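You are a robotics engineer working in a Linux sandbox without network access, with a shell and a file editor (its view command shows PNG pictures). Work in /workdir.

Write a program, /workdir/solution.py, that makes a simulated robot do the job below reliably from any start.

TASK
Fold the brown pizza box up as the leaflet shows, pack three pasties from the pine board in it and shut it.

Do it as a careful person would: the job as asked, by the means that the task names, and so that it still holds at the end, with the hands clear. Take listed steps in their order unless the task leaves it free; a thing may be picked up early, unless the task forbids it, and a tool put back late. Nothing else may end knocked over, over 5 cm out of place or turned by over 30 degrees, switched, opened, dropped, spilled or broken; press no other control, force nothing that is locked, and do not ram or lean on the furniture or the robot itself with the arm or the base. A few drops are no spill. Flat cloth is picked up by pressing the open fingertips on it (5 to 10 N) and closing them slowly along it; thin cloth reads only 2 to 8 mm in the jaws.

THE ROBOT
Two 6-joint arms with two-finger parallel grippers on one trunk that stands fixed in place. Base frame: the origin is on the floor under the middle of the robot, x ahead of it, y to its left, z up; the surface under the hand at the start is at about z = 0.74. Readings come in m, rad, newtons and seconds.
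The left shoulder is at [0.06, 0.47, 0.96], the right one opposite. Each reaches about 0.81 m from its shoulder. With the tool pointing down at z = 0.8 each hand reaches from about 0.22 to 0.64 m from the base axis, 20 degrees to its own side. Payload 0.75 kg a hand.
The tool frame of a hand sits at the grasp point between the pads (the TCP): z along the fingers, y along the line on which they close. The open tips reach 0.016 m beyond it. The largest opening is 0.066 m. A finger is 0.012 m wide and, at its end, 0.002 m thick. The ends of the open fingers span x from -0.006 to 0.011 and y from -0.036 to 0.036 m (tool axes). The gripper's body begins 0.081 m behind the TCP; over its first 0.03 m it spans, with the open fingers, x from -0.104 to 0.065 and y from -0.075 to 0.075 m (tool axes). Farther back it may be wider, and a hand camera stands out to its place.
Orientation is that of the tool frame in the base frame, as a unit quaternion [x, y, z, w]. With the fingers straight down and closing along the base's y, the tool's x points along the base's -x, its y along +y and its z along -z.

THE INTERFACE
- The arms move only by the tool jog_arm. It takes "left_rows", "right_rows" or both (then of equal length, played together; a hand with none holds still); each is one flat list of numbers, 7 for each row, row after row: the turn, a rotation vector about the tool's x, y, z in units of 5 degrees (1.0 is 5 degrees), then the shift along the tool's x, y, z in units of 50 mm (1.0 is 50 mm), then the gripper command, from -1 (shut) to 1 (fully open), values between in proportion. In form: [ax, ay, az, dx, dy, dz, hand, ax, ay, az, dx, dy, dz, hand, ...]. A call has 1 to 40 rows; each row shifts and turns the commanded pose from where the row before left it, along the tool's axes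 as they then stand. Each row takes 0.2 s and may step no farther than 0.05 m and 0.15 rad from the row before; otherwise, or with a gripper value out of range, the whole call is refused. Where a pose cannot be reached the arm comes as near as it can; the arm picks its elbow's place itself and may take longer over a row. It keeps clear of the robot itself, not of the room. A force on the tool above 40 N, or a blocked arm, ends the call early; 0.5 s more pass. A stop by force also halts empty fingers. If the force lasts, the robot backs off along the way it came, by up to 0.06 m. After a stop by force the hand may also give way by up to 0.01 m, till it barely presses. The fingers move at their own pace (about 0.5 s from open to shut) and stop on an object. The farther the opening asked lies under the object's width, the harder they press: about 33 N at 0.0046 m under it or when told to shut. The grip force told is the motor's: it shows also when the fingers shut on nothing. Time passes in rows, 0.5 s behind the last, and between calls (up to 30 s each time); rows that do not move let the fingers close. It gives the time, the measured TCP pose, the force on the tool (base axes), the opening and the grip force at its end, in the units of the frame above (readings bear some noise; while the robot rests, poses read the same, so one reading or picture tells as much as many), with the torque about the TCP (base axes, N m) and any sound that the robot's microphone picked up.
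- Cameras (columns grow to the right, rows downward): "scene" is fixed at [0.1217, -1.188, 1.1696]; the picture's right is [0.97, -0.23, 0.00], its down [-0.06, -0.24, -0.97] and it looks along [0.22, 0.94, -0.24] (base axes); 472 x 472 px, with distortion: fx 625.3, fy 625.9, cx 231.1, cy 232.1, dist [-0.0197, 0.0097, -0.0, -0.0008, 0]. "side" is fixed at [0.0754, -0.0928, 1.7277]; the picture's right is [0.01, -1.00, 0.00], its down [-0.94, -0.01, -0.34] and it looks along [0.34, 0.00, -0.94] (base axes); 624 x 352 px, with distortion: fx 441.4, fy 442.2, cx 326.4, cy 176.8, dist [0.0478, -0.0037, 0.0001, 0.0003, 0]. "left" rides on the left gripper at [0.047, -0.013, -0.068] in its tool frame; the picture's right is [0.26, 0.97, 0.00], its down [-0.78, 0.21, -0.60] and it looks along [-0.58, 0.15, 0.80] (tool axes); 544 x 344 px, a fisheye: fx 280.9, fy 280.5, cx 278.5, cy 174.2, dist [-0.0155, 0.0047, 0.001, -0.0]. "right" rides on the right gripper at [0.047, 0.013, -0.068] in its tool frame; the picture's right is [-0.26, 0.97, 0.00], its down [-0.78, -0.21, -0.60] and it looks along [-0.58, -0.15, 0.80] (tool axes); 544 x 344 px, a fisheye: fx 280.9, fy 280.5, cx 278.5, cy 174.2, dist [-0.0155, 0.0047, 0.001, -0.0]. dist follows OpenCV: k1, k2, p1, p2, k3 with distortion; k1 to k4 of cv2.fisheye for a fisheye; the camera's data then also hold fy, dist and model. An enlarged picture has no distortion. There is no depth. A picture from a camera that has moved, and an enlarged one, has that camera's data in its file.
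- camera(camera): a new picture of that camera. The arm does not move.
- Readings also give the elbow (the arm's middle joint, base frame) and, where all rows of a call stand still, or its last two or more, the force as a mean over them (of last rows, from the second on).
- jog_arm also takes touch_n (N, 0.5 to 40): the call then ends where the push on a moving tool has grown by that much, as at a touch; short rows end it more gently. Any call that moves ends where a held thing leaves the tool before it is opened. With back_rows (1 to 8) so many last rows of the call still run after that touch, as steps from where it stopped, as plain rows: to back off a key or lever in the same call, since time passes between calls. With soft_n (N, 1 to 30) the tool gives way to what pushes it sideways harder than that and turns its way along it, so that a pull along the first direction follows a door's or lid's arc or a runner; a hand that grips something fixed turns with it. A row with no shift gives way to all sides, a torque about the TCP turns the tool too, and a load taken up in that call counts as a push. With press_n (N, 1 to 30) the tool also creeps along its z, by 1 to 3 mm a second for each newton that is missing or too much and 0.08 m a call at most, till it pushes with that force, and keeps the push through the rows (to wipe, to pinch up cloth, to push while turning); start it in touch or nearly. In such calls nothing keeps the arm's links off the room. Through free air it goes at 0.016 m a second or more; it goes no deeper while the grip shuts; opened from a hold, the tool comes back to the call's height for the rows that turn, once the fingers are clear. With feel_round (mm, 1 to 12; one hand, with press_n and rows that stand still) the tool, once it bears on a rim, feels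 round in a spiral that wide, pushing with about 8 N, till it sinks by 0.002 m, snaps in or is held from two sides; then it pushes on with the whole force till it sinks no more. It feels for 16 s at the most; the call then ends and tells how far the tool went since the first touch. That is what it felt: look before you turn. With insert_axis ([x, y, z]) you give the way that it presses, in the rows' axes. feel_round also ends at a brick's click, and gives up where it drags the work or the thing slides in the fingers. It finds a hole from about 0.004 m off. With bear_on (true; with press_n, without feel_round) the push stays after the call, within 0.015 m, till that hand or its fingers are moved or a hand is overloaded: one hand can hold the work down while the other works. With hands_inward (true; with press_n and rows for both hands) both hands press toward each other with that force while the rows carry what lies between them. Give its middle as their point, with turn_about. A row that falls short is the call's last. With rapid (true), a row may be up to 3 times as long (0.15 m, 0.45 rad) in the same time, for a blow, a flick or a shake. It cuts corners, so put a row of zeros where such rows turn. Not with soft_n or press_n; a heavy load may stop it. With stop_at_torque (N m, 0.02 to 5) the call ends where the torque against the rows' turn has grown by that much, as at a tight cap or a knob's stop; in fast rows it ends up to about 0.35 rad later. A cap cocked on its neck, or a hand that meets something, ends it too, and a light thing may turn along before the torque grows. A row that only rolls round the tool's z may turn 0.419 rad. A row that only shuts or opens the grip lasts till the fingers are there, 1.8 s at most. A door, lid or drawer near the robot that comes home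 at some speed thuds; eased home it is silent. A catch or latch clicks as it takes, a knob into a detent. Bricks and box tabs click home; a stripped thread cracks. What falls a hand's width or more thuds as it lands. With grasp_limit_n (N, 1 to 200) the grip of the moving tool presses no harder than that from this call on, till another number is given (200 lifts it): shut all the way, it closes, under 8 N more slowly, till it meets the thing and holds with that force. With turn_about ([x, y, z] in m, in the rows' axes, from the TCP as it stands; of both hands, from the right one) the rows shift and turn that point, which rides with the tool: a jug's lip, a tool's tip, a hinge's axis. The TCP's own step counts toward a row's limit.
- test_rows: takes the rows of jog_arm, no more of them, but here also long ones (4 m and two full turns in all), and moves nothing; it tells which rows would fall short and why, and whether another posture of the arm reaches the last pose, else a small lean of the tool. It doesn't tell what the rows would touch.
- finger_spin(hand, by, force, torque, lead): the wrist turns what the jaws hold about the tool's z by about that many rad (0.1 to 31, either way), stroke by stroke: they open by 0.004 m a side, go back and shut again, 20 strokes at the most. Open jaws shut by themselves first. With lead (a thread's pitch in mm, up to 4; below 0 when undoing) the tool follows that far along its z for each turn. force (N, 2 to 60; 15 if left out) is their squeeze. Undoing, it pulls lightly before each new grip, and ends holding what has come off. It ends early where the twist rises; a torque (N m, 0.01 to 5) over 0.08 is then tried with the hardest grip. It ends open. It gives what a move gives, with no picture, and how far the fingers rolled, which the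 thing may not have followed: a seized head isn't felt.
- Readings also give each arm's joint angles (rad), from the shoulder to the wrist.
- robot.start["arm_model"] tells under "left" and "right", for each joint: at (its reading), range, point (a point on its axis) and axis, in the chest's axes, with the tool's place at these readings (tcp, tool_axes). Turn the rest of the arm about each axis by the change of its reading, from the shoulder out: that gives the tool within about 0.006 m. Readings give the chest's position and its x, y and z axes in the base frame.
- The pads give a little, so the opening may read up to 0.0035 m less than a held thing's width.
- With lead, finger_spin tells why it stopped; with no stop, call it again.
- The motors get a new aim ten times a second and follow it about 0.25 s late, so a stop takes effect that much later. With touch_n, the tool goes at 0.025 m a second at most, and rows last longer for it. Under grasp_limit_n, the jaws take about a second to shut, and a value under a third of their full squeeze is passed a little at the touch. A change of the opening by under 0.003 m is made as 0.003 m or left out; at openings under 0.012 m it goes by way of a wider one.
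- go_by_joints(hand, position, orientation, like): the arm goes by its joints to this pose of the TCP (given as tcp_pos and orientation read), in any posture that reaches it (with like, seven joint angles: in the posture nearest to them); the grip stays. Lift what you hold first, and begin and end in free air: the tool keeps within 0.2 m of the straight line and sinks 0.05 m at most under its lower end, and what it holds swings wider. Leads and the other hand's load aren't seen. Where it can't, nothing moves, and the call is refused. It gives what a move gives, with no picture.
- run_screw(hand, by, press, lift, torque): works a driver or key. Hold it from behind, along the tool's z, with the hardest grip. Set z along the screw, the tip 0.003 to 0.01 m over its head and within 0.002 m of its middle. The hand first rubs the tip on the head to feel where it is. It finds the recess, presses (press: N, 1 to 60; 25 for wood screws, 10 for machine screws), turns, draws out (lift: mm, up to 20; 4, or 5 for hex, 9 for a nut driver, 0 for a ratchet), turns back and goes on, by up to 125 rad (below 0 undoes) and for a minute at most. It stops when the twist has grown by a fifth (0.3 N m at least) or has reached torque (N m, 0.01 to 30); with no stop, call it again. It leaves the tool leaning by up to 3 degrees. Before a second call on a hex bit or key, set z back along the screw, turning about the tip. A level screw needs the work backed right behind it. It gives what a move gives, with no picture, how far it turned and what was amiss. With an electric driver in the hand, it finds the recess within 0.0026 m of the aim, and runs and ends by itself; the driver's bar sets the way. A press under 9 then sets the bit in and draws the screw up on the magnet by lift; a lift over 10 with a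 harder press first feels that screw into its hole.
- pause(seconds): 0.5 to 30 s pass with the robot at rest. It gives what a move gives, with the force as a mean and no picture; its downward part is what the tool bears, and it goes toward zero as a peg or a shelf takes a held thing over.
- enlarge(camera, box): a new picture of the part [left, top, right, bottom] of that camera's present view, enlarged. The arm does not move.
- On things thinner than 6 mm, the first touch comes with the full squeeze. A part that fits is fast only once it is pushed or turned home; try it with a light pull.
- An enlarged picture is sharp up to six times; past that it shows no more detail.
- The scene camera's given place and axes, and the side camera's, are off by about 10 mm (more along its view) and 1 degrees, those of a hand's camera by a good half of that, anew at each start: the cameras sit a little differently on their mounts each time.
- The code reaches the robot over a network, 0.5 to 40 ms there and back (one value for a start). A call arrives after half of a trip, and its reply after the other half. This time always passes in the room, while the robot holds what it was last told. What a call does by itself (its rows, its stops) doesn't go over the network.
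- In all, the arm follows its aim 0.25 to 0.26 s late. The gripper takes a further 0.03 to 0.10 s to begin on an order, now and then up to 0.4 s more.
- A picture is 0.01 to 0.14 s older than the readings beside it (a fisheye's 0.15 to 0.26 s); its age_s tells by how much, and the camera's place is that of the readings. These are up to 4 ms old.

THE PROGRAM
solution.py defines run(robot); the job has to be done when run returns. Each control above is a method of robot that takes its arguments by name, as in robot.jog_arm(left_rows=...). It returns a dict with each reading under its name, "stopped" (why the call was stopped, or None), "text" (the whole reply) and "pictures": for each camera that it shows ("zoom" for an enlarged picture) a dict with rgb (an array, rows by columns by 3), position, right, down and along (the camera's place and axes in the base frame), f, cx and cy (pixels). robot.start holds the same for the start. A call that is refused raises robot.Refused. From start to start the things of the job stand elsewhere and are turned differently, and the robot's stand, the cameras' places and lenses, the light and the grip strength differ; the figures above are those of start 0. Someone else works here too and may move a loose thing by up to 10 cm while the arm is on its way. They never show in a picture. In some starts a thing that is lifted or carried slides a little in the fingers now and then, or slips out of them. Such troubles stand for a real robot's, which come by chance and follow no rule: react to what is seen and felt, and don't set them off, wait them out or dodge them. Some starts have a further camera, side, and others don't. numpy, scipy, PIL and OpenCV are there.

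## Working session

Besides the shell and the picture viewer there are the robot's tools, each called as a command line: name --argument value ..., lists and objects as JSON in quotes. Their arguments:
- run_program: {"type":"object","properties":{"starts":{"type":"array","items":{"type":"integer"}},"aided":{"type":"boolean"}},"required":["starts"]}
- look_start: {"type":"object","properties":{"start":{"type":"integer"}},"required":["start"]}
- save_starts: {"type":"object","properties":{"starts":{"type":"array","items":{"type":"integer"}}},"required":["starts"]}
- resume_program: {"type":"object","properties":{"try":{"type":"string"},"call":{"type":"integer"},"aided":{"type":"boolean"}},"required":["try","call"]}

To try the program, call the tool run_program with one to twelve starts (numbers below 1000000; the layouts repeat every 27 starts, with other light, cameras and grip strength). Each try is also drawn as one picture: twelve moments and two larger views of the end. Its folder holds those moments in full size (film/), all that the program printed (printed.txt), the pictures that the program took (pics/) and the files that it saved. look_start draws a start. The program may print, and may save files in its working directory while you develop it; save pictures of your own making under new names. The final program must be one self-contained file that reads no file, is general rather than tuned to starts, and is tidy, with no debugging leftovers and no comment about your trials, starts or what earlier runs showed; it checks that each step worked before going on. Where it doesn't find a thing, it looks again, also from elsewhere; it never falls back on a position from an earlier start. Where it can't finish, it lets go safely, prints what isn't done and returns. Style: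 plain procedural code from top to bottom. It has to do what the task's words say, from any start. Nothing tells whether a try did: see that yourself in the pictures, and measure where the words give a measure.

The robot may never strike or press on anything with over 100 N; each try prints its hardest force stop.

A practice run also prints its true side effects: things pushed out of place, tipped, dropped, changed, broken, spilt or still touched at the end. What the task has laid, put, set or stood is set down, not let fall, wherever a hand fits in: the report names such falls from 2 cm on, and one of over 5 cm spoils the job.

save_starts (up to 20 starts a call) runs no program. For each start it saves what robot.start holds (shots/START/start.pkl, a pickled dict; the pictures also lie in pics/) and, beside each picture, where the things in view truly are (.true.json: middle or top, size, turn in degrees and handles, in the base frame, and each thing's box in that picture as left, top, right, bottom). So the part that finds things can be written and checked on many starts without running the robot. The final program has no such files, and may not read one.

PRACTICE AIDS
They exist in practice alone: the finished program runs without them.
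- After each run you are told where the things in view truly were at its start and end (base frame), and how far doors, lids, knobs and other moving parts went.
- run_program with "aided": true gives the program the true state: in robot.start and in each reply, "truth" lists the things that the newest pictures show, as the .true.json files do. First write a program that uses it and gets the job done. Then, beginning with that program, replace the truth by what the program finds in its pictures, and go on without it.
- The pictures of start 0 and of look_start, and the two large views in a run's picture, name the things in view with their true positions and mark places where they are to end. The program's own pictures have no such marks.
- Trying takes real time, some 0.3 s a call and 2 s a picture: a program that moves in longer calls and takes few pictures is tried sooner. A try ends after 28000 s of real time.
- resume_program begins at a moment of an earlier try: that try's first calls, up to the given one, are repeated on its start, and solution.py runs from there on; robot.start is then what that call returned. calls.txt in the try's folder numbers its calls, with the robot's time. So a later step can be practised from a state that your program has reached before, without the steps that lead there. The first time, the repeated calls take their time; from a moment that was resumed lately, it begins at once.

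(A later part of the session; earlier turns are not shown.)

```bash
cd /workdir; cat src/a_base.py src/b_arms.py
```

```text
"""Folds the pizza box as the leaflet shows, packs three pasties in it and shuts it.

Lengths are in mm and angles in degrees unless a name says otherwise. The box frame has its origin on the table
under the middle of the box's bottom, u across the box (away from the robot), v toward the lid and z up.
"""
import re

import cv2
import numpy as np
from scipy import ndimage
from scipy.spatial.transform import Rotation

HANDS = ('left', 'right')
SIDE = {'left': 1, 'right': -1}
TABLE = 740.0
OPEN = 66.0
DOWN = np.diag([-1.0, 1.0, -1.0])

NOW = {}      # the robot and its latest readings
ARM = {}      # each arm's model
AIM = {}      # what each hand was last told
EST = {}      # estimate of the arms' errors and of the box, with its covariance


class Trouble(Exception):
    """A step did not go as it should."""


def turn(axis, angle):
    x, y, z = axis
    k = np.array([[0, -z, y], [z, 0, -x], [-y, x, 0]], float)
    a = np.radians(angle)
    return np.eye(3) + np.sin(a) * k + (1 - np.cos(a)) * k @ k


def rx(angle):
    return turn((1, 0, 0), angle)


def ry(angle):
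    return turn((0, 1, 0), angle)


def rz(angle):
    return turn((0, 0, 1), angle)


def to_rotvec(matrix):
    return Rotation.from_matrix(matrix).as_rotvec()


def from_rotvec(vector):
    return Rotation.from_rotvec(vector).as_matrix()


def squared_up(matrix):
    u, _, vt = np.linalg.svd(np.array(matrix, float))
    return u @ vt


def cosd(angle):
    return np.cos(np.radians(angle))


def sind(angle):
    return np.sin(np.radians(angle))


# ---------------------------------------------------------------- the blank

def mirrored(points):
    return [(-u, v) for u, v in points]


def symmetric(points):
    return points + mirrored(points)[::-1]


def blank():
    """Panels of the flat blank: name -> (parent, point on the crease, axis of the crease, outline)."""
    panels = {
        'bottom': (None, None, None, symmetric([(91.5, -96.5), (91.5, 96.5)])),
        'front': ('bottom', (0, -96.5), (-1, 0), symmetric([(92, -144.5), (92, -96.5)])),
        'rim': ('front', (0, -144.5), (-1, 0), symmetric([(87.5, -151.4), (87.5, -144.5)])),
        'inner': ('rim', (0, -151.4), (-1, 0), symmetric(
            [(33, -196.5), (35, -199.5), (66, -199.5), (68, -196.5), (85.5, -196.5), (87.5, -151.4)])),
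        'back': ('bottom', (0, 96.5), (1, 0), symmetric([(90, 96.5), (90, 144.8)])),
        'lid': ('back', (0, 144.8), (1, 0), symmetric([(87, 144.8), (87, 328)])),
        'flap': ('lid', (0, 328), (1, 0), symmetric([(81, 328), (71, 368)])),
    }
    wall = [(91.5, -93.2), (139.5, -93.2), (139.5, 93.2), (91.5, 93.2)]
    front_ear = [(94.5, -93.2), (94.5, -153.5), (128, -153.5), (138, -133.5), (138, -93.2)]
    back_ear = [(94.5, 93.2), (94.5, 149), (128, 149), (138, 129), (138, 93.2)]
    wing = [(87, 152.5), (95, 154), (102, 158.5), (110, 165.5), (117, 175), (123, 185), (127.5, 196),
            (127.5, 305), (87, 320)]
    for s, name, side in ((-1, 'near', mirrored), (1, 'far', list)):
        panels[name] = ('bottom', (s * 91.5, 0), (0, -s), side(wall))
        panels[name + ' front ear'] = (name, (0, -93.2), (-1, 0), side(front_ear))
        panels[name + ' back ear'] = (name, (0, 93.2), (1, 0), side(back_ear))
        panels[name + ' wing'] = ('lid', (s * 87, 0), (0, -s), side(wing))
    return panels


def along_outlines(step, offset):
    """Points on all panels' outlines, with their directions and their panels' numbers."""
    points, directions, owners = [], [], []
    for i, panel in enumerate(PANELS.values()):
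        corners = np.array(panel[3], float)
        for a, b in zip(corners, np.roll(corners, -1, 0)):
            length = np.linalg.norm(b - a)
            n = max(1, round(length / step))
            for t in (np.arange(n) + offset) / n:
                points.append([*(a + t * (b - a)), 0])
                directions.append([*((b - a) / length), 0])
                owners.append(i)
    return np.array(points), np.array(directions), np.array(owners)


PANELS = blank()
NAMES = list(PANELS)
CARD = 3.0
EDGE_POINTS, EDGE_DIRECTIONS, EDGE_OWNERS = along_outlines(5, 0.5)
RING_POINTS, _, RING_OWNERS = along_outlines(8, 0)

# Where things stand in the estimate: for each arm its joints' offsets (rad), its foot's shift and its camera's
# shift and turn (rad); the box's place and yaw; the creases' angles; what is left over in a single picture.
SLOT = {'left': 0, 'right': 15, 'x': 30, 'y': 31, 'yaw': 32, **{n: 32 + i for i, n in enumerate(NAMES) if i}}
SPARE = 32 + len(NAMES)


def known(name):
    return EST['x'][SLOT[name]]


def expect(name, value=None, spread=0.0):
    """Says what one of the box's figures should now be, and how unsure that is."""
    i = SLOT[name]
    if value is None:
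        EST['P'][i, i] += spread ** 2
    else:
        EST['x'][i] = value
        EST['P'][i, :] = EST['P'][:, i] = 0
        EST['P'][i, i] = spread ** 2 + 1e-4


def box_frame(x=None):
    x = EST['x'] if x is None else x
    return rz(x[SLOT['yaw']]), np.array([x[SLOT['x']], x[SLOT['y']], TABLE])


def panel_frames(x):
    """For each panel the turn and shift that take the flat blank's points to the base frame."""
    frames = {'bottom': box_frame(x)}
    for name in NAMES[1:]:
        parent, point, axis, _ = PANELS[name]
        fold, pivot = turn((*axis, 0), x[SLOT[name]]), np.array([*point, CARD / 2])
        r, t = frames[parent]
        frames[name] = (r @ fold, r @ (pivot - fold @ pivot) + t)
    return frames


def placed(frames, points, owners):
    r = np.array([f[0] for f in frames.values()])[owners]
    t = np.array([f[1] for f in frames.values()])[owners]
    return np.einsum('nij,nj->ni', r, points) + t


# ---------------------------------------------------------------- the arms

JOINTS = [0, 1, 3, 4, 5, 6]
STIFFNESS = np.array([50, 265, 227, 20, 50, 10.0])       # N m / rad


def forward(hand, q):
    """The tool's place and turn at these joint angles, the Jacobian and the joints' places."""
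    arm = ARM[hand]
    r, t, axes, points = np.eye(3), np.zeros(3), [], []
    for axis, point, angle in zip(arm['axes'], arm['points'], q - arm['at']):
        axes.append(r @ axis)
        points.append(r @ point + t)
        step = turn(axis, np.degrees(angle))
        r, t = r @ step, t + r @ (point - step @ point)
    p, axes, points = r @ arm['p'] + t, np.array(axes), np.array(points)
    return p, r @ arm['R'], np.vstack([np.cross(axes, p - points).T, axes.T]), points


def inverse(hand, p, r, q):
    """Joint angles near q for this pose, and whether they reach it."""
    scale = np.repeat([1e-3, 1], 3)
    for _ in range(60):
        p0, r0, jacobian, _ = forward(hand, q)
        error = np.r_[p - p0, to_rotvec(r @ r0.T)] * scale
        if np.abs(error).max() < 1e-6:
            break
        j = jacobian * scale[:, None]
        step = np.linalg.solve(j.T @ j + 1e-6 * np.eye(6), j.T @ error)
        q = q + step * min(1, 0.3 / np.abs(step).max())
    low, high = ARM[hand]['range'].T
    return q, np.abs(error).max() < 1e-4 and (q > low).all() and (q < high).all()


def read_pose(hand):
    reading = NOW['reading']
    return 1000 * np.array(reading[hand + '_tcp_pos']), Rotation.from_quat(reading[hand + '_orientation']).as_matrix()


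def read_joints(hand):
    return inverse(hand, *read_pose(hand), np.array(NOW['reading'][hand + '_joint angles'])[JOINTS])[0]


def opening(hand):
    return 1000 * NOW['reading'][hand + '_width']


def true_pose(hand, q, x=None):
    """Where the tool is when the motors read q."""
    errors = (EST['x'] if x is None else x)[SLOT[hand]:]
    p, r, jacobian, _ = forward(hand, q + errors[:6])
    return p + errors[6:9], r, jacobian


def joints_for(hand, p, r, near):
    """What the motors must read for the tool to be at this pose, and whether they can."""
    errors = EST['x'][SLOT[hand]:]
    q, reached = inverse(hand, p - errors[6:9], r, near + errors[:6])
    return q - errors[:6], reached


def lead(hand, q, heading, force):
    """How far the soft joints' command has to lead against friction, weight and the force to be exerted."""
    _, _, jacobian, points = forward(hand, q)
    arm = np.hypot(*(points[4] - points[1])[:2]) / 1000 - 0.45
    forearm = np.hypot(*(points[4] - points[2])[:2]) / 1000 - 0.25
    friction = np.array([1.8, 13 + 26 * arm, 6.5 + 10 * forearm, 2.5, 2.5, 2.5])
    weight = np.array([0, -19 - 50 * arm, -7 - 40 * forearm, 0, 0, 0])
    return (heading * friction + weight + jacobian[:3].T @ force / STIFFNESS) / 1000


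def begin(robot):
    NOW.update(robot=robot, reading=robot.start, clicks=0)
    arm_spread = np.r_[np.radians([0.8, 0.5, 0.8, 2.5, 2.5, 2.5]), [3] * 3, [6] * 3, np.radians([0.5] * 3)]
    spread = np.r_[arm_spread, arm_spread, np.full(SPARE + 6 - 30, 0.01)]
    EST.update(x=np.zeros(SPARE + 6), P=np.diag(spread ** 2))
    chest = 1000 * np.array(robot.start['chest position'])
    for hand in HANDS:
        model = robot.start['arm_model'][hand]
        axes = np.array(model['axis'])[JOINTS]
        ARM[hand] = dict(at=np.array(model['at'])[JOINTS], range=np.array(model['range'])[JOINTS],
                         axes=axes / np.linalg.norm(axes, axis=1)[:, None],
                         points=1000 * np.array(model['point'])[JOINTS] + chest,
                         p=1000 * np.array(model['tcp']) + chest, R=squared_up(np.array(model['tool_axes']).T))
        p, q, still = read_pose(hand)[0], read_joints(hand), np.zeros(6)
        bias = inverse(hand, p, DOWN, q)[0] - q - lead(hand, q, still, np.zeros(3))
        AIM[hand] = dict(q=q, w=OPEN, F=np.zeros(3), heading=still, bias=bias, sent=(p, DOWN))


def aimed(hand):
    """The waypoint that a hand was last sent to."""
    p, r, _ = true_pose(hand, AIM[hand]['q'])
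    return dict(p=p, R=r, w=AIM[hand]['w'], F=AIM[hand]['F'])


def plan(paths, speed, spin):
    """Each hand's aims, row by row, through its waypoints; the hands pass their waypoints together."""
    aims = {hand: [AIM[hand]] for hand in paths}
    start = {hand: aimed(hand) for hand in paths}
    for i in range(max(map(len, paths.values()))):
        end = {hand: {**start[hand], 'rows': 1, **path[min(i, len(path) - 1)]} for hand, path in paths.items()}
        swing = {hand: to_rotvec(start[hand]['R'].T @ end[hand]['R']) for hand in paths}
        n = int(np.ceil(max(max(np.linalg.norm(end[h]['p'] - start[h]['p']) / speed, end[h]['rows'],
                                np.degrees(np.linalg.norm(swing[h])) / spin) for h in paths) - 1e-6))
        for t in np.arange(1, n + 1) / n:
            for hand in paths:
                a, b, last = start[hand], end[hand], aims[hand][-1]
                p, w, force = [a[k] + t * (np.asarray(b[k]) - a[k]) for k in 'pwF']
                q, reached = joints_for(hand, p, a['R'] @ from_rotvec(t * swing[hand]), last['q'])
                if not reached:
                    raise Trouble(f'the {hand} hand cannot reach {np.round(p)}')
                heading = np.clip(last['heading'] + (q - last['q']) / 0.001, -1, 1)
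                sent = forward(hand, q + lead(hand, q, heading, force) + last['bias'])[:2]
                aims[hand].append(dict(last, q=q, w=w, F=force, heading=heading, sent=sent, leg=i))
        start = end
    return aims


def as_rows(aims):
    """Rows for jog_arm, each with the aim that it leaves; too long a step is split."""
    rows = {hand: [] for hand in aims}
    for i in range(1, len(next(iter(aims.values())))):
        steps = {h: (a[i]['sent'][0] - a[i - 1]['sent'][0], to_rotvec(a[i - 1]['sent'][1].T @ a[i]['sent'][1]))
                 for h, a in aims.items()}
        n = int(max(max(np.linalg.norm(shift) / 49, np.linalg.norm(swing) / 0.148) for shift, swing in steps.values())) + 1
        for hand, (shift, swing) in steps.items():
            (p, r), aim = aims[hand][i - 1]['sent'], aims[hand][i]
            for _ in range(n):
                row = [*np.degrees(swing / n) / 5, *r.T @ shift / n / 50, np.clip(2 * aim['w'] / OPEN - 1, -1, 1)]
                p, r = p + shift / n, r @ from_rotvec(swing / n)
                rows[hand].append(([float(v) for v in row], dict(aim, sent=(p, r))))
    return rows


def move(speed=30, spin=7, wait=0, trim=False, carrying=False, **args):
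    """Moves the hands through their waypoints (left=[...], right=[...]) at speed mm and spin degrees a row.

    wait adds rows at rest; trim, for free air only, learns what is left of the arms' lag. Card that slides from
    between the fingers stops the robot; unless something is being carried, the move then goes on.
    """
    paths = {hand: args.pop(hand) for hand in HANDS if hand in args}
    resting = {hand: [aimed(hand)] for hand in HANDS if hand not in paths}
    rows = as_rows(plan(paths, speed, spin))
    for hand_rows in rows.values():
        row, aim = hand_rows[-1]
        hand_rows += [([0.0] * 6 + row[6:], aim)] * wait
    for first in range(0, len(next(iter(rows.values()))), 40):
        parts = {hand: hand_rows[first:first + 40] for hand, hand_rows in rows.items()}
        reply = NOW['robot'].jog_arm(**{h + '_rows': [v for row, _ in part for v in row] for h, part in parts.items()}, **args)
        NOW.update(reading=reply, clicks=NOW['clicks'] + sum(line.count('click') for line in reply['text'].split('\n') if 'heard' in line))
        stop = reply['stopped'] or ('out of reach' in reply['text'] and 'a pose was out of reach')
        row = re.search(r'stopped in row (\d+)', stop or '')
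        for hand, part in parts.items():
            AIM[hand] = part[min(int(row[1]), len(part)) - 1 if row else -1][1]
        if stop:
            for hand in HANDS if reply['stopped'] else parts:
                AIM[hand] = dict(AIM[hand], q=read_joints(hand), F=np.zeros(3), sent=read_pose(hand))
            if carrying or 'left the tool' not in stop:
                raise Trouble(stop)
            rest = {hand: path[min(AIM[hand]['leg'], len(path) - 1):] for hand, path in paths.items()}
            return move(speed, spin, wait, trim, **rest, **resting, **args)
    for hand in paths if trim else ():
        AIM[hand] = dict(AIM[hand], bias=AIM[hand]['bias'] + AIM[hand]['q'] - read_joints(hand))


def withdraw(hands=HANDS):
    """Lets go, draws each hand back along its fingers and lifts it, as far as that can be done."""
    for hand in hands:
        AIM[hand] = dict(AIM[hand], w=min(OPEN, opening(hand) + 16))
        loose = dict(aimed(hand), F=np.zeros(3), rows=3)
        back = loose['p'] - 50 * loose['R'][:, 2]
        for place, limit in ((loose['p'], 4), (back, 4), (np.r_[back[:2], max(back[2], TABLE + 130)], 200)):
            try:
                move(**{hand: [dict(loose, p=place)]}, speed=15, grasp_limit_n=limit)
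            except Trouble as trouble:
                print(f'Withdrawing: {trouble}')


def attempt(step, *args, hands=HANDS):
    """Runs a step and tells whether it ran through; if not, the hands withdraw so that it can be tried again."""
    try:
        step(*args)
    except Trouble as trouble:
        print(f'{step.__name__}: {trouble}')
        withdraw(hands)
        return False
    return True


def tip_offset(width, finger):
    return np.array([2.5, finger * width / 2, 16])


def at(point, r, width, finger=0, force=(0, 0, 0), rows=1, frame=None):
    """A waypoint: fingertip -1 or 1 (0: their middle) at a point of the box frame, pushing with a force."""
    axes, origin = frame or box_frame()
    return dict(p=origin + axes @ (point - r @ tip_offset(width, finger)), R=axes @ r, w=width,
                F=axes @ np.array(force, float), rows=rows)


def tip(hand, finger=0):
    """Where a fingertip is, in the box frame."""
    p, r, _ = true_pose(hand, read_joints(hand))
    axes, origin = box_frame()
    return axes.T @ (p + r @ tip_offset(opening(hand), finger) - origin)


def across(hand, tilt=0, lean=20):
    """The tool's turn with the jaws across the box, leaning toward +u by tilt and toward its own arm by lean."""
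    return ry(tilt) @ rx(-SIDE[hand] * lean) @ rz(-SIDE[hand] * 90) @ DOWN


def lengthwise(hand, tilt=0, lean=20):
    """The same with the jaws along the box."""
    return ry(tilt) @ rx(-SIDE[hand] * lean) @ DOWN


ROOM = (np.eye(3), np.array([0, 0, TABLE]))
```

```bash
cd /workdir; cat src/c_sight.py src/d_start.py
```

```text
# ---------------------------------------------------------------- seeing

# Outline of a fingertip in the hand's picture (tool x, distance from the pad, tool z), for the finger on the
# camera's side and for the other one.
FINGERTIPS = np.array([[[-11.6, 2.3, -9], [-2.7, 0, 16.4], [7.7, 0, 16.4], [12.4, 12.1, -9]],
                       [[-11.1, 2.2, -9], [-2.7, 0, 15.6], [7.7, 0, 15.6], [12.3, 11.9, -9]]])


def snapshot(hand):
    """A picture of a hand's camera, with the joints' readings and the camera's nominal mount."""
    picture = dict(NOW['robot'].camera(camera=hand)['pictures'][hand])
    p, r = read_pose(hand)
    axes = squared_up(np.array([picture['right'], picture['down'], picture['along']]).T)
    place = 1000 * np.array(picture['position'])
    if 'mount' not in ARM[hand]:
        ARM[hand]['mount'] = (r.T @ axes, r.T @ (place - p))
    mount_axes, mount_place = ARM[hand]['mount']
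    r = axes @ mount_axes.T
    picture.update(hand=hand, q=inverse(hand, place - r @ mount_place, r, read_joints(hand))[0], width=opening(hand))
    image = cv2.GaussianBlur(picture['rgb'].astype(np.float32), (0, 0), 0.7) + 4
    red, green, blue = np.moveaxis(image, -1, 0)
    colour = np.dstack([np.log(red / green), np.log(green / blue), np.log(green)])
    if 'table' not in ARM[hand]:
        ARM[hand]['table'] = np.median(colour[(colour[..., 0] < -0.08) & (colour[..., 1] > -0.04) & (green > 70)], 0)
    warm, yellow, light = np.moveaxis(colour - ARM[hand]['table'], -1, 0)
    picture['table'] = ramp(-warm, -0.14, -0.08) * ramp(yellow, -0.16, -0.1) * ramp(light, -1.1, -0.9)
    picture['card'] = ramp(warm, 0.13, 0.19) * ramp(-warm, -0.6, -0.52) * ramp(yellow, -0.05, 0.01) * ramp(light, -1.05, -0.85)
    picture['pasty'] = ramp(yellow, 0.34, 0.4) * ramp(warm, 0.3, 0.4) * ramp(-warm, -0.85, -0.75) * ramp(light, -1.2, -1)
    picture['warmth'] = red - np.exp(ARM[hand]['table'][0]) * green
    picture['grey'] = image.mean(2)
    return picture


def ramp(value, low, high):
    return np.clip((value - low) / (high - low), 0, 1)


def sample(image, pixels):
    return ndimage.map_coordinates(image, [pixels[..., 1], pixels[..., 0]], order=1)


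def mount(hand, x):
    axes, place = ARM[hand]['mount']
    errors = x[SLOT[hand]:]
    return from_rotvec(errors[12:15]) @ axes, place + errors[9:12]


def viewpoint(picture, x):
    """The camera's axes and place, and how its shift and turn depend on the estimate."""
    hand = picture['hand']
    p, r, jacobian = true_pose(hand, picture['q'], x)
    axes, place = mount(hand, x)
    slope, i = np.zeros((6, len(x))), SLOT[hand]
    slope[:, i:i + 6] = jacobian
    slope[:3, i:i + 6] += np.cross(jacobian[3:].T, r @ place).T
    slope[:3, i + 6:i + 9], slope[:3, i + 9:i + 12], slope[3:, i + 12:i + 15] = np.eye(3), r, r
    slope[:, SPARE:] = np.eye(6)
    return (from_rotvec(x[SPARE + 3:]) @ r @ axes, p + r @ place + x[SPARE:SPARE + 3]), slope


def project(picture, view, points):
    local = (points - view[1]) @ view[0]
    radius = np.hypot(local[..., 0], local[..., 1])
    angle = np.arctan2(radius, local[..., 2])
    bent = angle * np.polyval([*picture['dist'][3::-1], 1], np.minimum(angle, 1.5) ** 2)
    return local[..., :2] * (bent / np.maximum(radius, 1e-6))[..., None] * [picture['f'], picture['fy']] \
        + [picture['cx'], picture['cy']]


def normals_of(picture, view, points, directions):
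    """Unit normals of edges in the picture."""
    d = project(picture, view, points + 0.1 * directions) - project(picture, view, points)
    return np.c_[d[:, 1], -d[:, 0]] / np.maximum(np.linalg.norm(d, axis=1), 1e-9)[:, None]


def pull(picture, view, points, normals):
    """How many pixels each point moves along its normal for a mm along x, y and z."""
    pixels = project(picture, view, points)
    return np.stack([((project(picture, view, points + 0.1 * e) - pixels) * normals).sum(1) * 10 for e in np.eye(3)], 1)


def peak(values):
    """Place of each row's largest value, to a fraction of a step."""
    i, j = np.arange(len(values)), np.clip(np.argmax(values, 1), 1, values.shape[1] - 2)
    before, here, after = values[i, j - 1], values[i, j], values[i, j + 1]
    return j + np.clip(0.5 * (before - after) / np.minimum(before - 2 * here + after, -1e-3), -1, 1), here


def improve(x, errors, slope, scale):
    """One robust step of the estimate toward zero errors; gives the new estimate and its covariance."""
    weights = 1 / (1 + (errors / scale) ** 2) / (2 * scale) ** 2
    gain = np.eye(len(x)) + EST['P'] @ slope.T @ (slope * weights[:, None])
    covariance = np.linalg.solve(gain, EST['P'])
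    return EST['x'] + covariance @ slope.T @ (weights * (slope @ (x - EST['x']) - errors)), (covariance + covariance.T) / 2


def fit_mount(picture):
    """Finds where the camera sits on its hand from the fingertips in its picture."""
    hand = picture['hand']
    points, directions, middles = [], [], []
    for outline, side in zip(FINGERTIPS, (-SIDE[hand], SIDE[hand])):
        corners = (outline + [0, picture['width'] / 2, 0]) * [1, side, 1]
        for a, b in zip(corners, corners[1:]):
            for t in np.linspace(0.12, 0.88, 8):
                points.append(a + t * (b - a))
                directions.append((b - a) / np.linalg.norm(b - a))
                middles.append(corners.mean(0))
    points, x, i = np.array(points), EST['x'].copy(), SLOT[hand] + 9
    view = mount(hand, x)
    normals = normals_of(picture, view, points, np.array(directions))
    outward = project(picture, view, points) - project(picture, view, np.array(middles))
    normals *= np.sign((outward * normals).sum(1))[:, None]
    shifts = np.mgrid[-18:19, -18:19, -18:19].reshape(3, -1).T
    pixels, light = project(picture, view, points[::2] - shifts[:, None]), np.log(picture['grey'] + 16)
    contrast = sample(light, pixels + 2.5 * normals[::2]) - sample(light, pixels - 2.5 * normals[::2])
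    score = np.minimum(contrast, 0.5).mean(1)
    if score.max() < 0.3:
        return False
    x[i:i + 3] += shifts[np.argmax(score)]
    for reach in (5, 4, 3, 2, 2):
        view = mount(hand, x)
        steps = np.arange(-reach - 0.5, reach + 0.6, 0.5)
        line = sample(picture['grey'], project(picture, view, points)[:, None] + steps[:, None] * normals[:, None])
        where, rise = peak(line[:, 2:] - line[:, :-2])
        g, slope = pull(picture, view, points, normals), np.zeros((len(points), len(x)))
        slope[:, i:i + 6] = -np.c_[g, np.cross(points - view[1], g)]
        x, covariance = improve(x, (reach - where / 2)[rise > 6], slope[rise > 6], reach / 4)
    EST.update(x=x, P=covariance)
    return True


def shadow(picture, view, frames):
    """The pixels that the box should cover."""
    mask = np.zeros(picture['grey'].shape, np.uint8)
    for z in (0, CARD):
        pixels = project(picture, view, placed(frames, RING_POINTS + [0, 0, z], RING_OWNERS))
        for i in range(len(NAMES)):
            cv2.fillPoly(mask, [np.round(pixels[RING_OWNERS == i] * 8).astype(np.int32)], 1, shift=3)
    return cv2.morphologyEx(mask, cv2.MORPH_CLOSE, np.ones((3, 3), np.uint8)).astype(np.float32)


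def silhouette(picture, view, frames):
    """Points of the blank that should stand against the table, with their panels, pixels and outward normals."""
    mask = shadow(picture, view, frames)
    faces = [EDGE_POINTS + [0, 0, z] for z in (0, CARD)]
    low, high = [placed(frames, face, EDGE_OWNERS) for face in faces]
    normals = normals_of(picture, view, high, placed(frames, faces[1] + EDGE_DIRECTIONS, EDGE_OWNERS) - high)
    a, b = project(picture, view, low), project(picture, view, high)
    half = np.abs(((a - b) * normals).sum(1))[:, None] / 2
    covered = [np.max([sample(mask, (a + b) / 2 + s * normals * (half + d)) for d in (2, 4)], 0) for s in (1, -1)]
    normals *= np.where(covered[0] < covered[1], 1, -1)[:, None]
    upper = (((b - a) * normals).sum(1) > 0)[:, None]
    pixels = np.where(upper, b, a)
    keep = (np.min(covered, 0) < 0.1) & (pixels > 5).all(1) & (pixels < np.array(mask.shape[::-1]) - 6).all(1)
    return np.where(upper, faces[1], faces[0])[keep], EDGE_OWNERS[keep], pixels[keep], normals[keep]


def card_edges(picture, pixels, normals, reach):
    """How far along each normal the card gives way to the table, and whether it does."""
    steps = np.arange(-reach - 4, reach + 5)
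    lines = pixels[:, None] + steps[:, None] * normals[:, None]
    card, table, warmth = [sample(picture[k], lines) for k in ('card', 'table', 'warmth')]
    inside = card[:, 1:-7] + np.maximum(card[:, :-8], card[:, 2:-6])
    plausible = np.minimum(inside, table[:, 6:-2] + table[:, 7:-1]) > 1.2
    drop = warmth[:, 3:-5] - warmth[:, 5:-3]
    where, strength = peak(plausible * drop * np.exp(-0.5 * (steps[4:-4] / reach) ** 2))
    return where - reach, strength > 2.5


def box_slope(picture, x, frames, points, owners, normals):
    """How the edges' pixels move with the estimate."""
    view, camera = viewpoint(picture, x)
    g = pull(picture, view, points, normals)
    slope = -np.c_[g, np.cross(points - view[1], g)] @ camera
    slope[:, SLOT['x']], slope[:, SLOT['y']] = g[:, 0], g[:, 1]
    slope[:, SLOT['yaw']] = np.radians(np.cross(points - frames['bottom'][1], g)[:, 2])
    for i, name in enumerate(NAMES):
        rows = owners == i
        while name != 'bottom':
            parent, point, axis, _ = PANELS[name]
            r, t = frames[parent]
            arms = points[rows] - r @ [*point, CARD / 2] - t
            slope[rows, SLOT[name]] = np.radians(np.cross(arms, g[rows]) @ r @ [*axis, 0])
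            name = parent
    return slope


def fit_box(picture, x, reaches):
    """Fits the estimate to the card's outline; gives it, its covariance and how many edges agree and disagree."""
    for reach in reaches:
        view, frames = viewpoint(picture, x)[0], panel_frames(x)
        flat, owners, pixels, normals = silhouette(picture, view, frames)
        offsets, found = card_edges(picture, pixels, normals, reach)
        goals = (pixels + offsets[:, None] * normals)[found]
        for _ in range(3):
            frames = panel_frames(x)
            points = placed(frames, flat[found], owners[found])
            errors = ((project(picture, viewpoint(picture, x)[0], points) - goals) * normals[found]).sum(1)
            slope = box_slope(picture, x, frames, points, owners[found], normals[found])
            x, covariance = improve(x, errors, slope, max(0.7, reach / 5))
    wrong = (sample(picture['table'], pixels - 4 * normals) > 0.7) | (sample(picture['card'], pixels + 4 * normals) > 0.7)
    return x, covariance, int((np.abs(errors) < 1.5).sum()), int(wrong.sum())


def guesses(picture, around, yaws):
    """The likeliest place of the box within around mm of where it was thought to be, from a view onto the table."""
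    x, cell, size, view = EST['x'].copy(), 4, 105, viewpoint(picture, EST['x'])[0]
    half, eye, middle = around // cell + size, view[1], box_frame()[1][:2]
    grid = np.mgrid[-half:half + 1, -half:half + 1].T * cell + middle
    pixels = project(picture, view, np.dstack([grid, np.full(grid.shape[:2], TABLE)]))
    seen = sample(picture['card'] - picture['table'], pixels).astype(np.float32)
    best = []
    for yaw in yaws:
        x[SLOT['yaw']] = yaw
        points = placed(panel_frames(x), RING_POINTS, RING_OWNERS)
        nearness = np.minimum((points[:, 2:] - TABLE) / (eye[2] - TABLE), 0.8)
        cast = (eye[:2] + (points[:, :2] - eye[:2]) / (1 - nearness) - middle) / cell + size
        high, low = np.zeros((2, 2 * size + 1, 2 * size + 1), np.uint8)
        for i in range(len(NAMES)):
            layer = high if points[RING_OWNERS == i, 2].max() > TABLE + 70 else low
            cv2.fillPoly(layer, [np.round(cast[RING_OWNERS == i] * 8).astype(np.int32)], 1, shift=3)
        rim = cv2.dilate(low, np.ones((11, 11), np.uint8)) > cv2.dilate(high, np.ones((15, 15), np.uint8))
        pattern = np.where(low > 0, 0.5, -1.0 * rim).astype(np.float32)
        _, score, _, (i, j) = cv2.minMaxLoc(cv2.matchTemplate(seen, pattern, cv2.TM_CCORR))
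        best.append((score, *grid[j + size, i + size], yaw))
    return max(best)[1:]


def look(picture, search=None):
    """Updates the estimate from a picture of a hand's camera; gives a score, 0 if the box was not recognised."""
    hand = picture['hand']
    if not ARM[hand].get('mounted'):
        ARM[hand]['mounted'] = fit_mount(picture)
    i, before = SLOT[hand], dict(EST)
    EST.update(x=EST['x'].copy(), P=EST['P'].copy())
    EST['P'][i:i + 9, i:i + 9] += np.diag(np.r_[np.radians([0.03, 0.03, 0.03, 0.1, 0.1, 0.1]), [0.3] * 3] ** 2)
    EST['x'][SPARE:], EST['P'][SPARE:], EST['P'][:, SPARE:] = 0, 0, 0
    EST['P'][SPARE:, SPARE:] = np.diag(np.r_[[0.5] * 3, np.radians([0.12] * 3)] ** 2)
    if search:
        for name, value, spread in zip(('x', 'y', 'yaw'), guesses(picture, *search), (30, 30, 8)):
            expect(name, value, spread)
    x, covariance, agree, disagree = fit_box(picture, EST['x'], (40, 30, 20, 12, 8, 5, 3, 3))
    recognised = agree >= 40 and disagree < 0.5 * agree
    EST.update(dict(x=x, P=covariance) if recognised else before)
    return recognised * (agree - 2 * disagree)


# ---------------------------------------------------------------- finding and placing the blank

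def mirror_pose(hand, x, y, z, r, width=OPEN):
    """A waypoint in the room, y being counted toward the hand's own side."""
    return at(np.array([x, SIDE[hand] * y, z]), r, width, frame=ROOM)


def survey():
    """Looks at the blank from several postures, which also tells how the arms differ from their readings."""
    move(**{h: [mirror_pose(h, 330, 160, 230, lengthwise(h, 0, 10))] for h in HANDS}, wait=2, trim=True)
    expect('x', 400)
    expect('y', 0)
    if not any(look(snapshot(hand), (220, range(-60, 61, 4))) for hand in HANDS):
        raise Trouble('the blank was not found')
    look(snapshot('right'))
    for x, y, z, tilt, lean in ((400, 200, 170, 0, 0), (350, 170, 110, -30, 10), (430, 170, 100, 25, 20), (390, 170, 70, 0, 10)):
        move(**{h: [mirror_pose(h, x, y, z, across(h, tilt, lean))] for h in HANDS}, wait=2, trim=True)
        for hand in HANDS:
            look(snapshot(hand))


def together(*waypoints):
    """Turns a list of {hand: waypoint} into each hand's list of waypoints."""
    return {hand: [w[hand] for w in waypoints] for hand in waypoints[0]}


def loosen(shift=10, yaw=4):
    """The box has been handled, so it may have moved."""
    for name, spread in (('x', shift), ('y', shift), ('yaw', yaw)):
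        expect(name, spread=spread)


def misplaced(x, y, shift, yaw):
    return np.hypot(known('x') - x, known('y') - y) > shift or abs(known('yaw')) > yaw


def stroke(step):
    """Presses a fingertip of each hand on the blank and moves both by this step in x, y and yaw.

    The left hand leans away from the robot where it can, or its soft joints would dig the finger in.
    """
    spots = {'left': np.array([0, 230, 0]), 'right': np.array([0, -60, 0])}
    here = np.array([known('x'), known('y'), known('yaw')])
    start, end = [(rz(p[2]), np.array([*p[:2], TABLE])) for p in (here, here + step)]
    ways = {h: end[0] @ spot + end[1] - start[0] @ spot - start[1] for h, spot in spots.items()}
    reach = max((axes @ spots['left'] + origin)[0] for axes, origin in (start, end))
    turns = {'left': across('left', np.interp(reach, (440, 560), (18, 0)), 0), 'right': across('right')}

    def tips(z, frame, push=0, drag=0, rows=1):
        return {h: dict(at(spot + [0, 0, z], turns[h], 0, frame=frame, rows=rows),
                        F=push * (drag * ways[h] / max(np.linalg.norm(ways[h]), 10) - [0, 0, 1])) for h, spot in spots.items()}

    move(**together(tips(70, start), tips(20, start)), wait=1, trim=True)
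    move(**together(tips(3, start), tips(3, start, 7, rows=2), tips(3, start, 7, 0.6), tips(3, end, 7, 0.6)), speed=8, spin=2, wait=1)
    move(**together(tips(3, end), tips(25, end)), speed=15)


def slide_blank(x, y):
    """Slides the flat blank, stroke by stroke, till it lies square to the robot at x, y."""
    for _ in range(10):
        if not misplaced(x, y, 8, 2.5):
            return
        step = np.array([x - known('x'), y - known('y'), -known('yaw')])
        step *= min(1.25, 100 / (np.hypot(*step[:2]) + 4 * abs(step[2])))
        attempt(stroke, step)
        move(**{h: [mirror_pose(h, x, 170 + SIDE[h] * y, 130, across(h, 0, 5))] for h in HANDS}, wait=2, trim=True)
        for name, change, spread in zip(('x', 'y', 'yaw'), 0.75 * step, (20, 20, 8)):
            expect(name, known(name) + change, spread)
        if not judge([snapshot(hand) for hand in HANDS[::-1]], (), 0, (120, known('yaw') + np.arange(-24, 25, 4))):
            inspect()
    raise Trouble('the blank does not slide')
```

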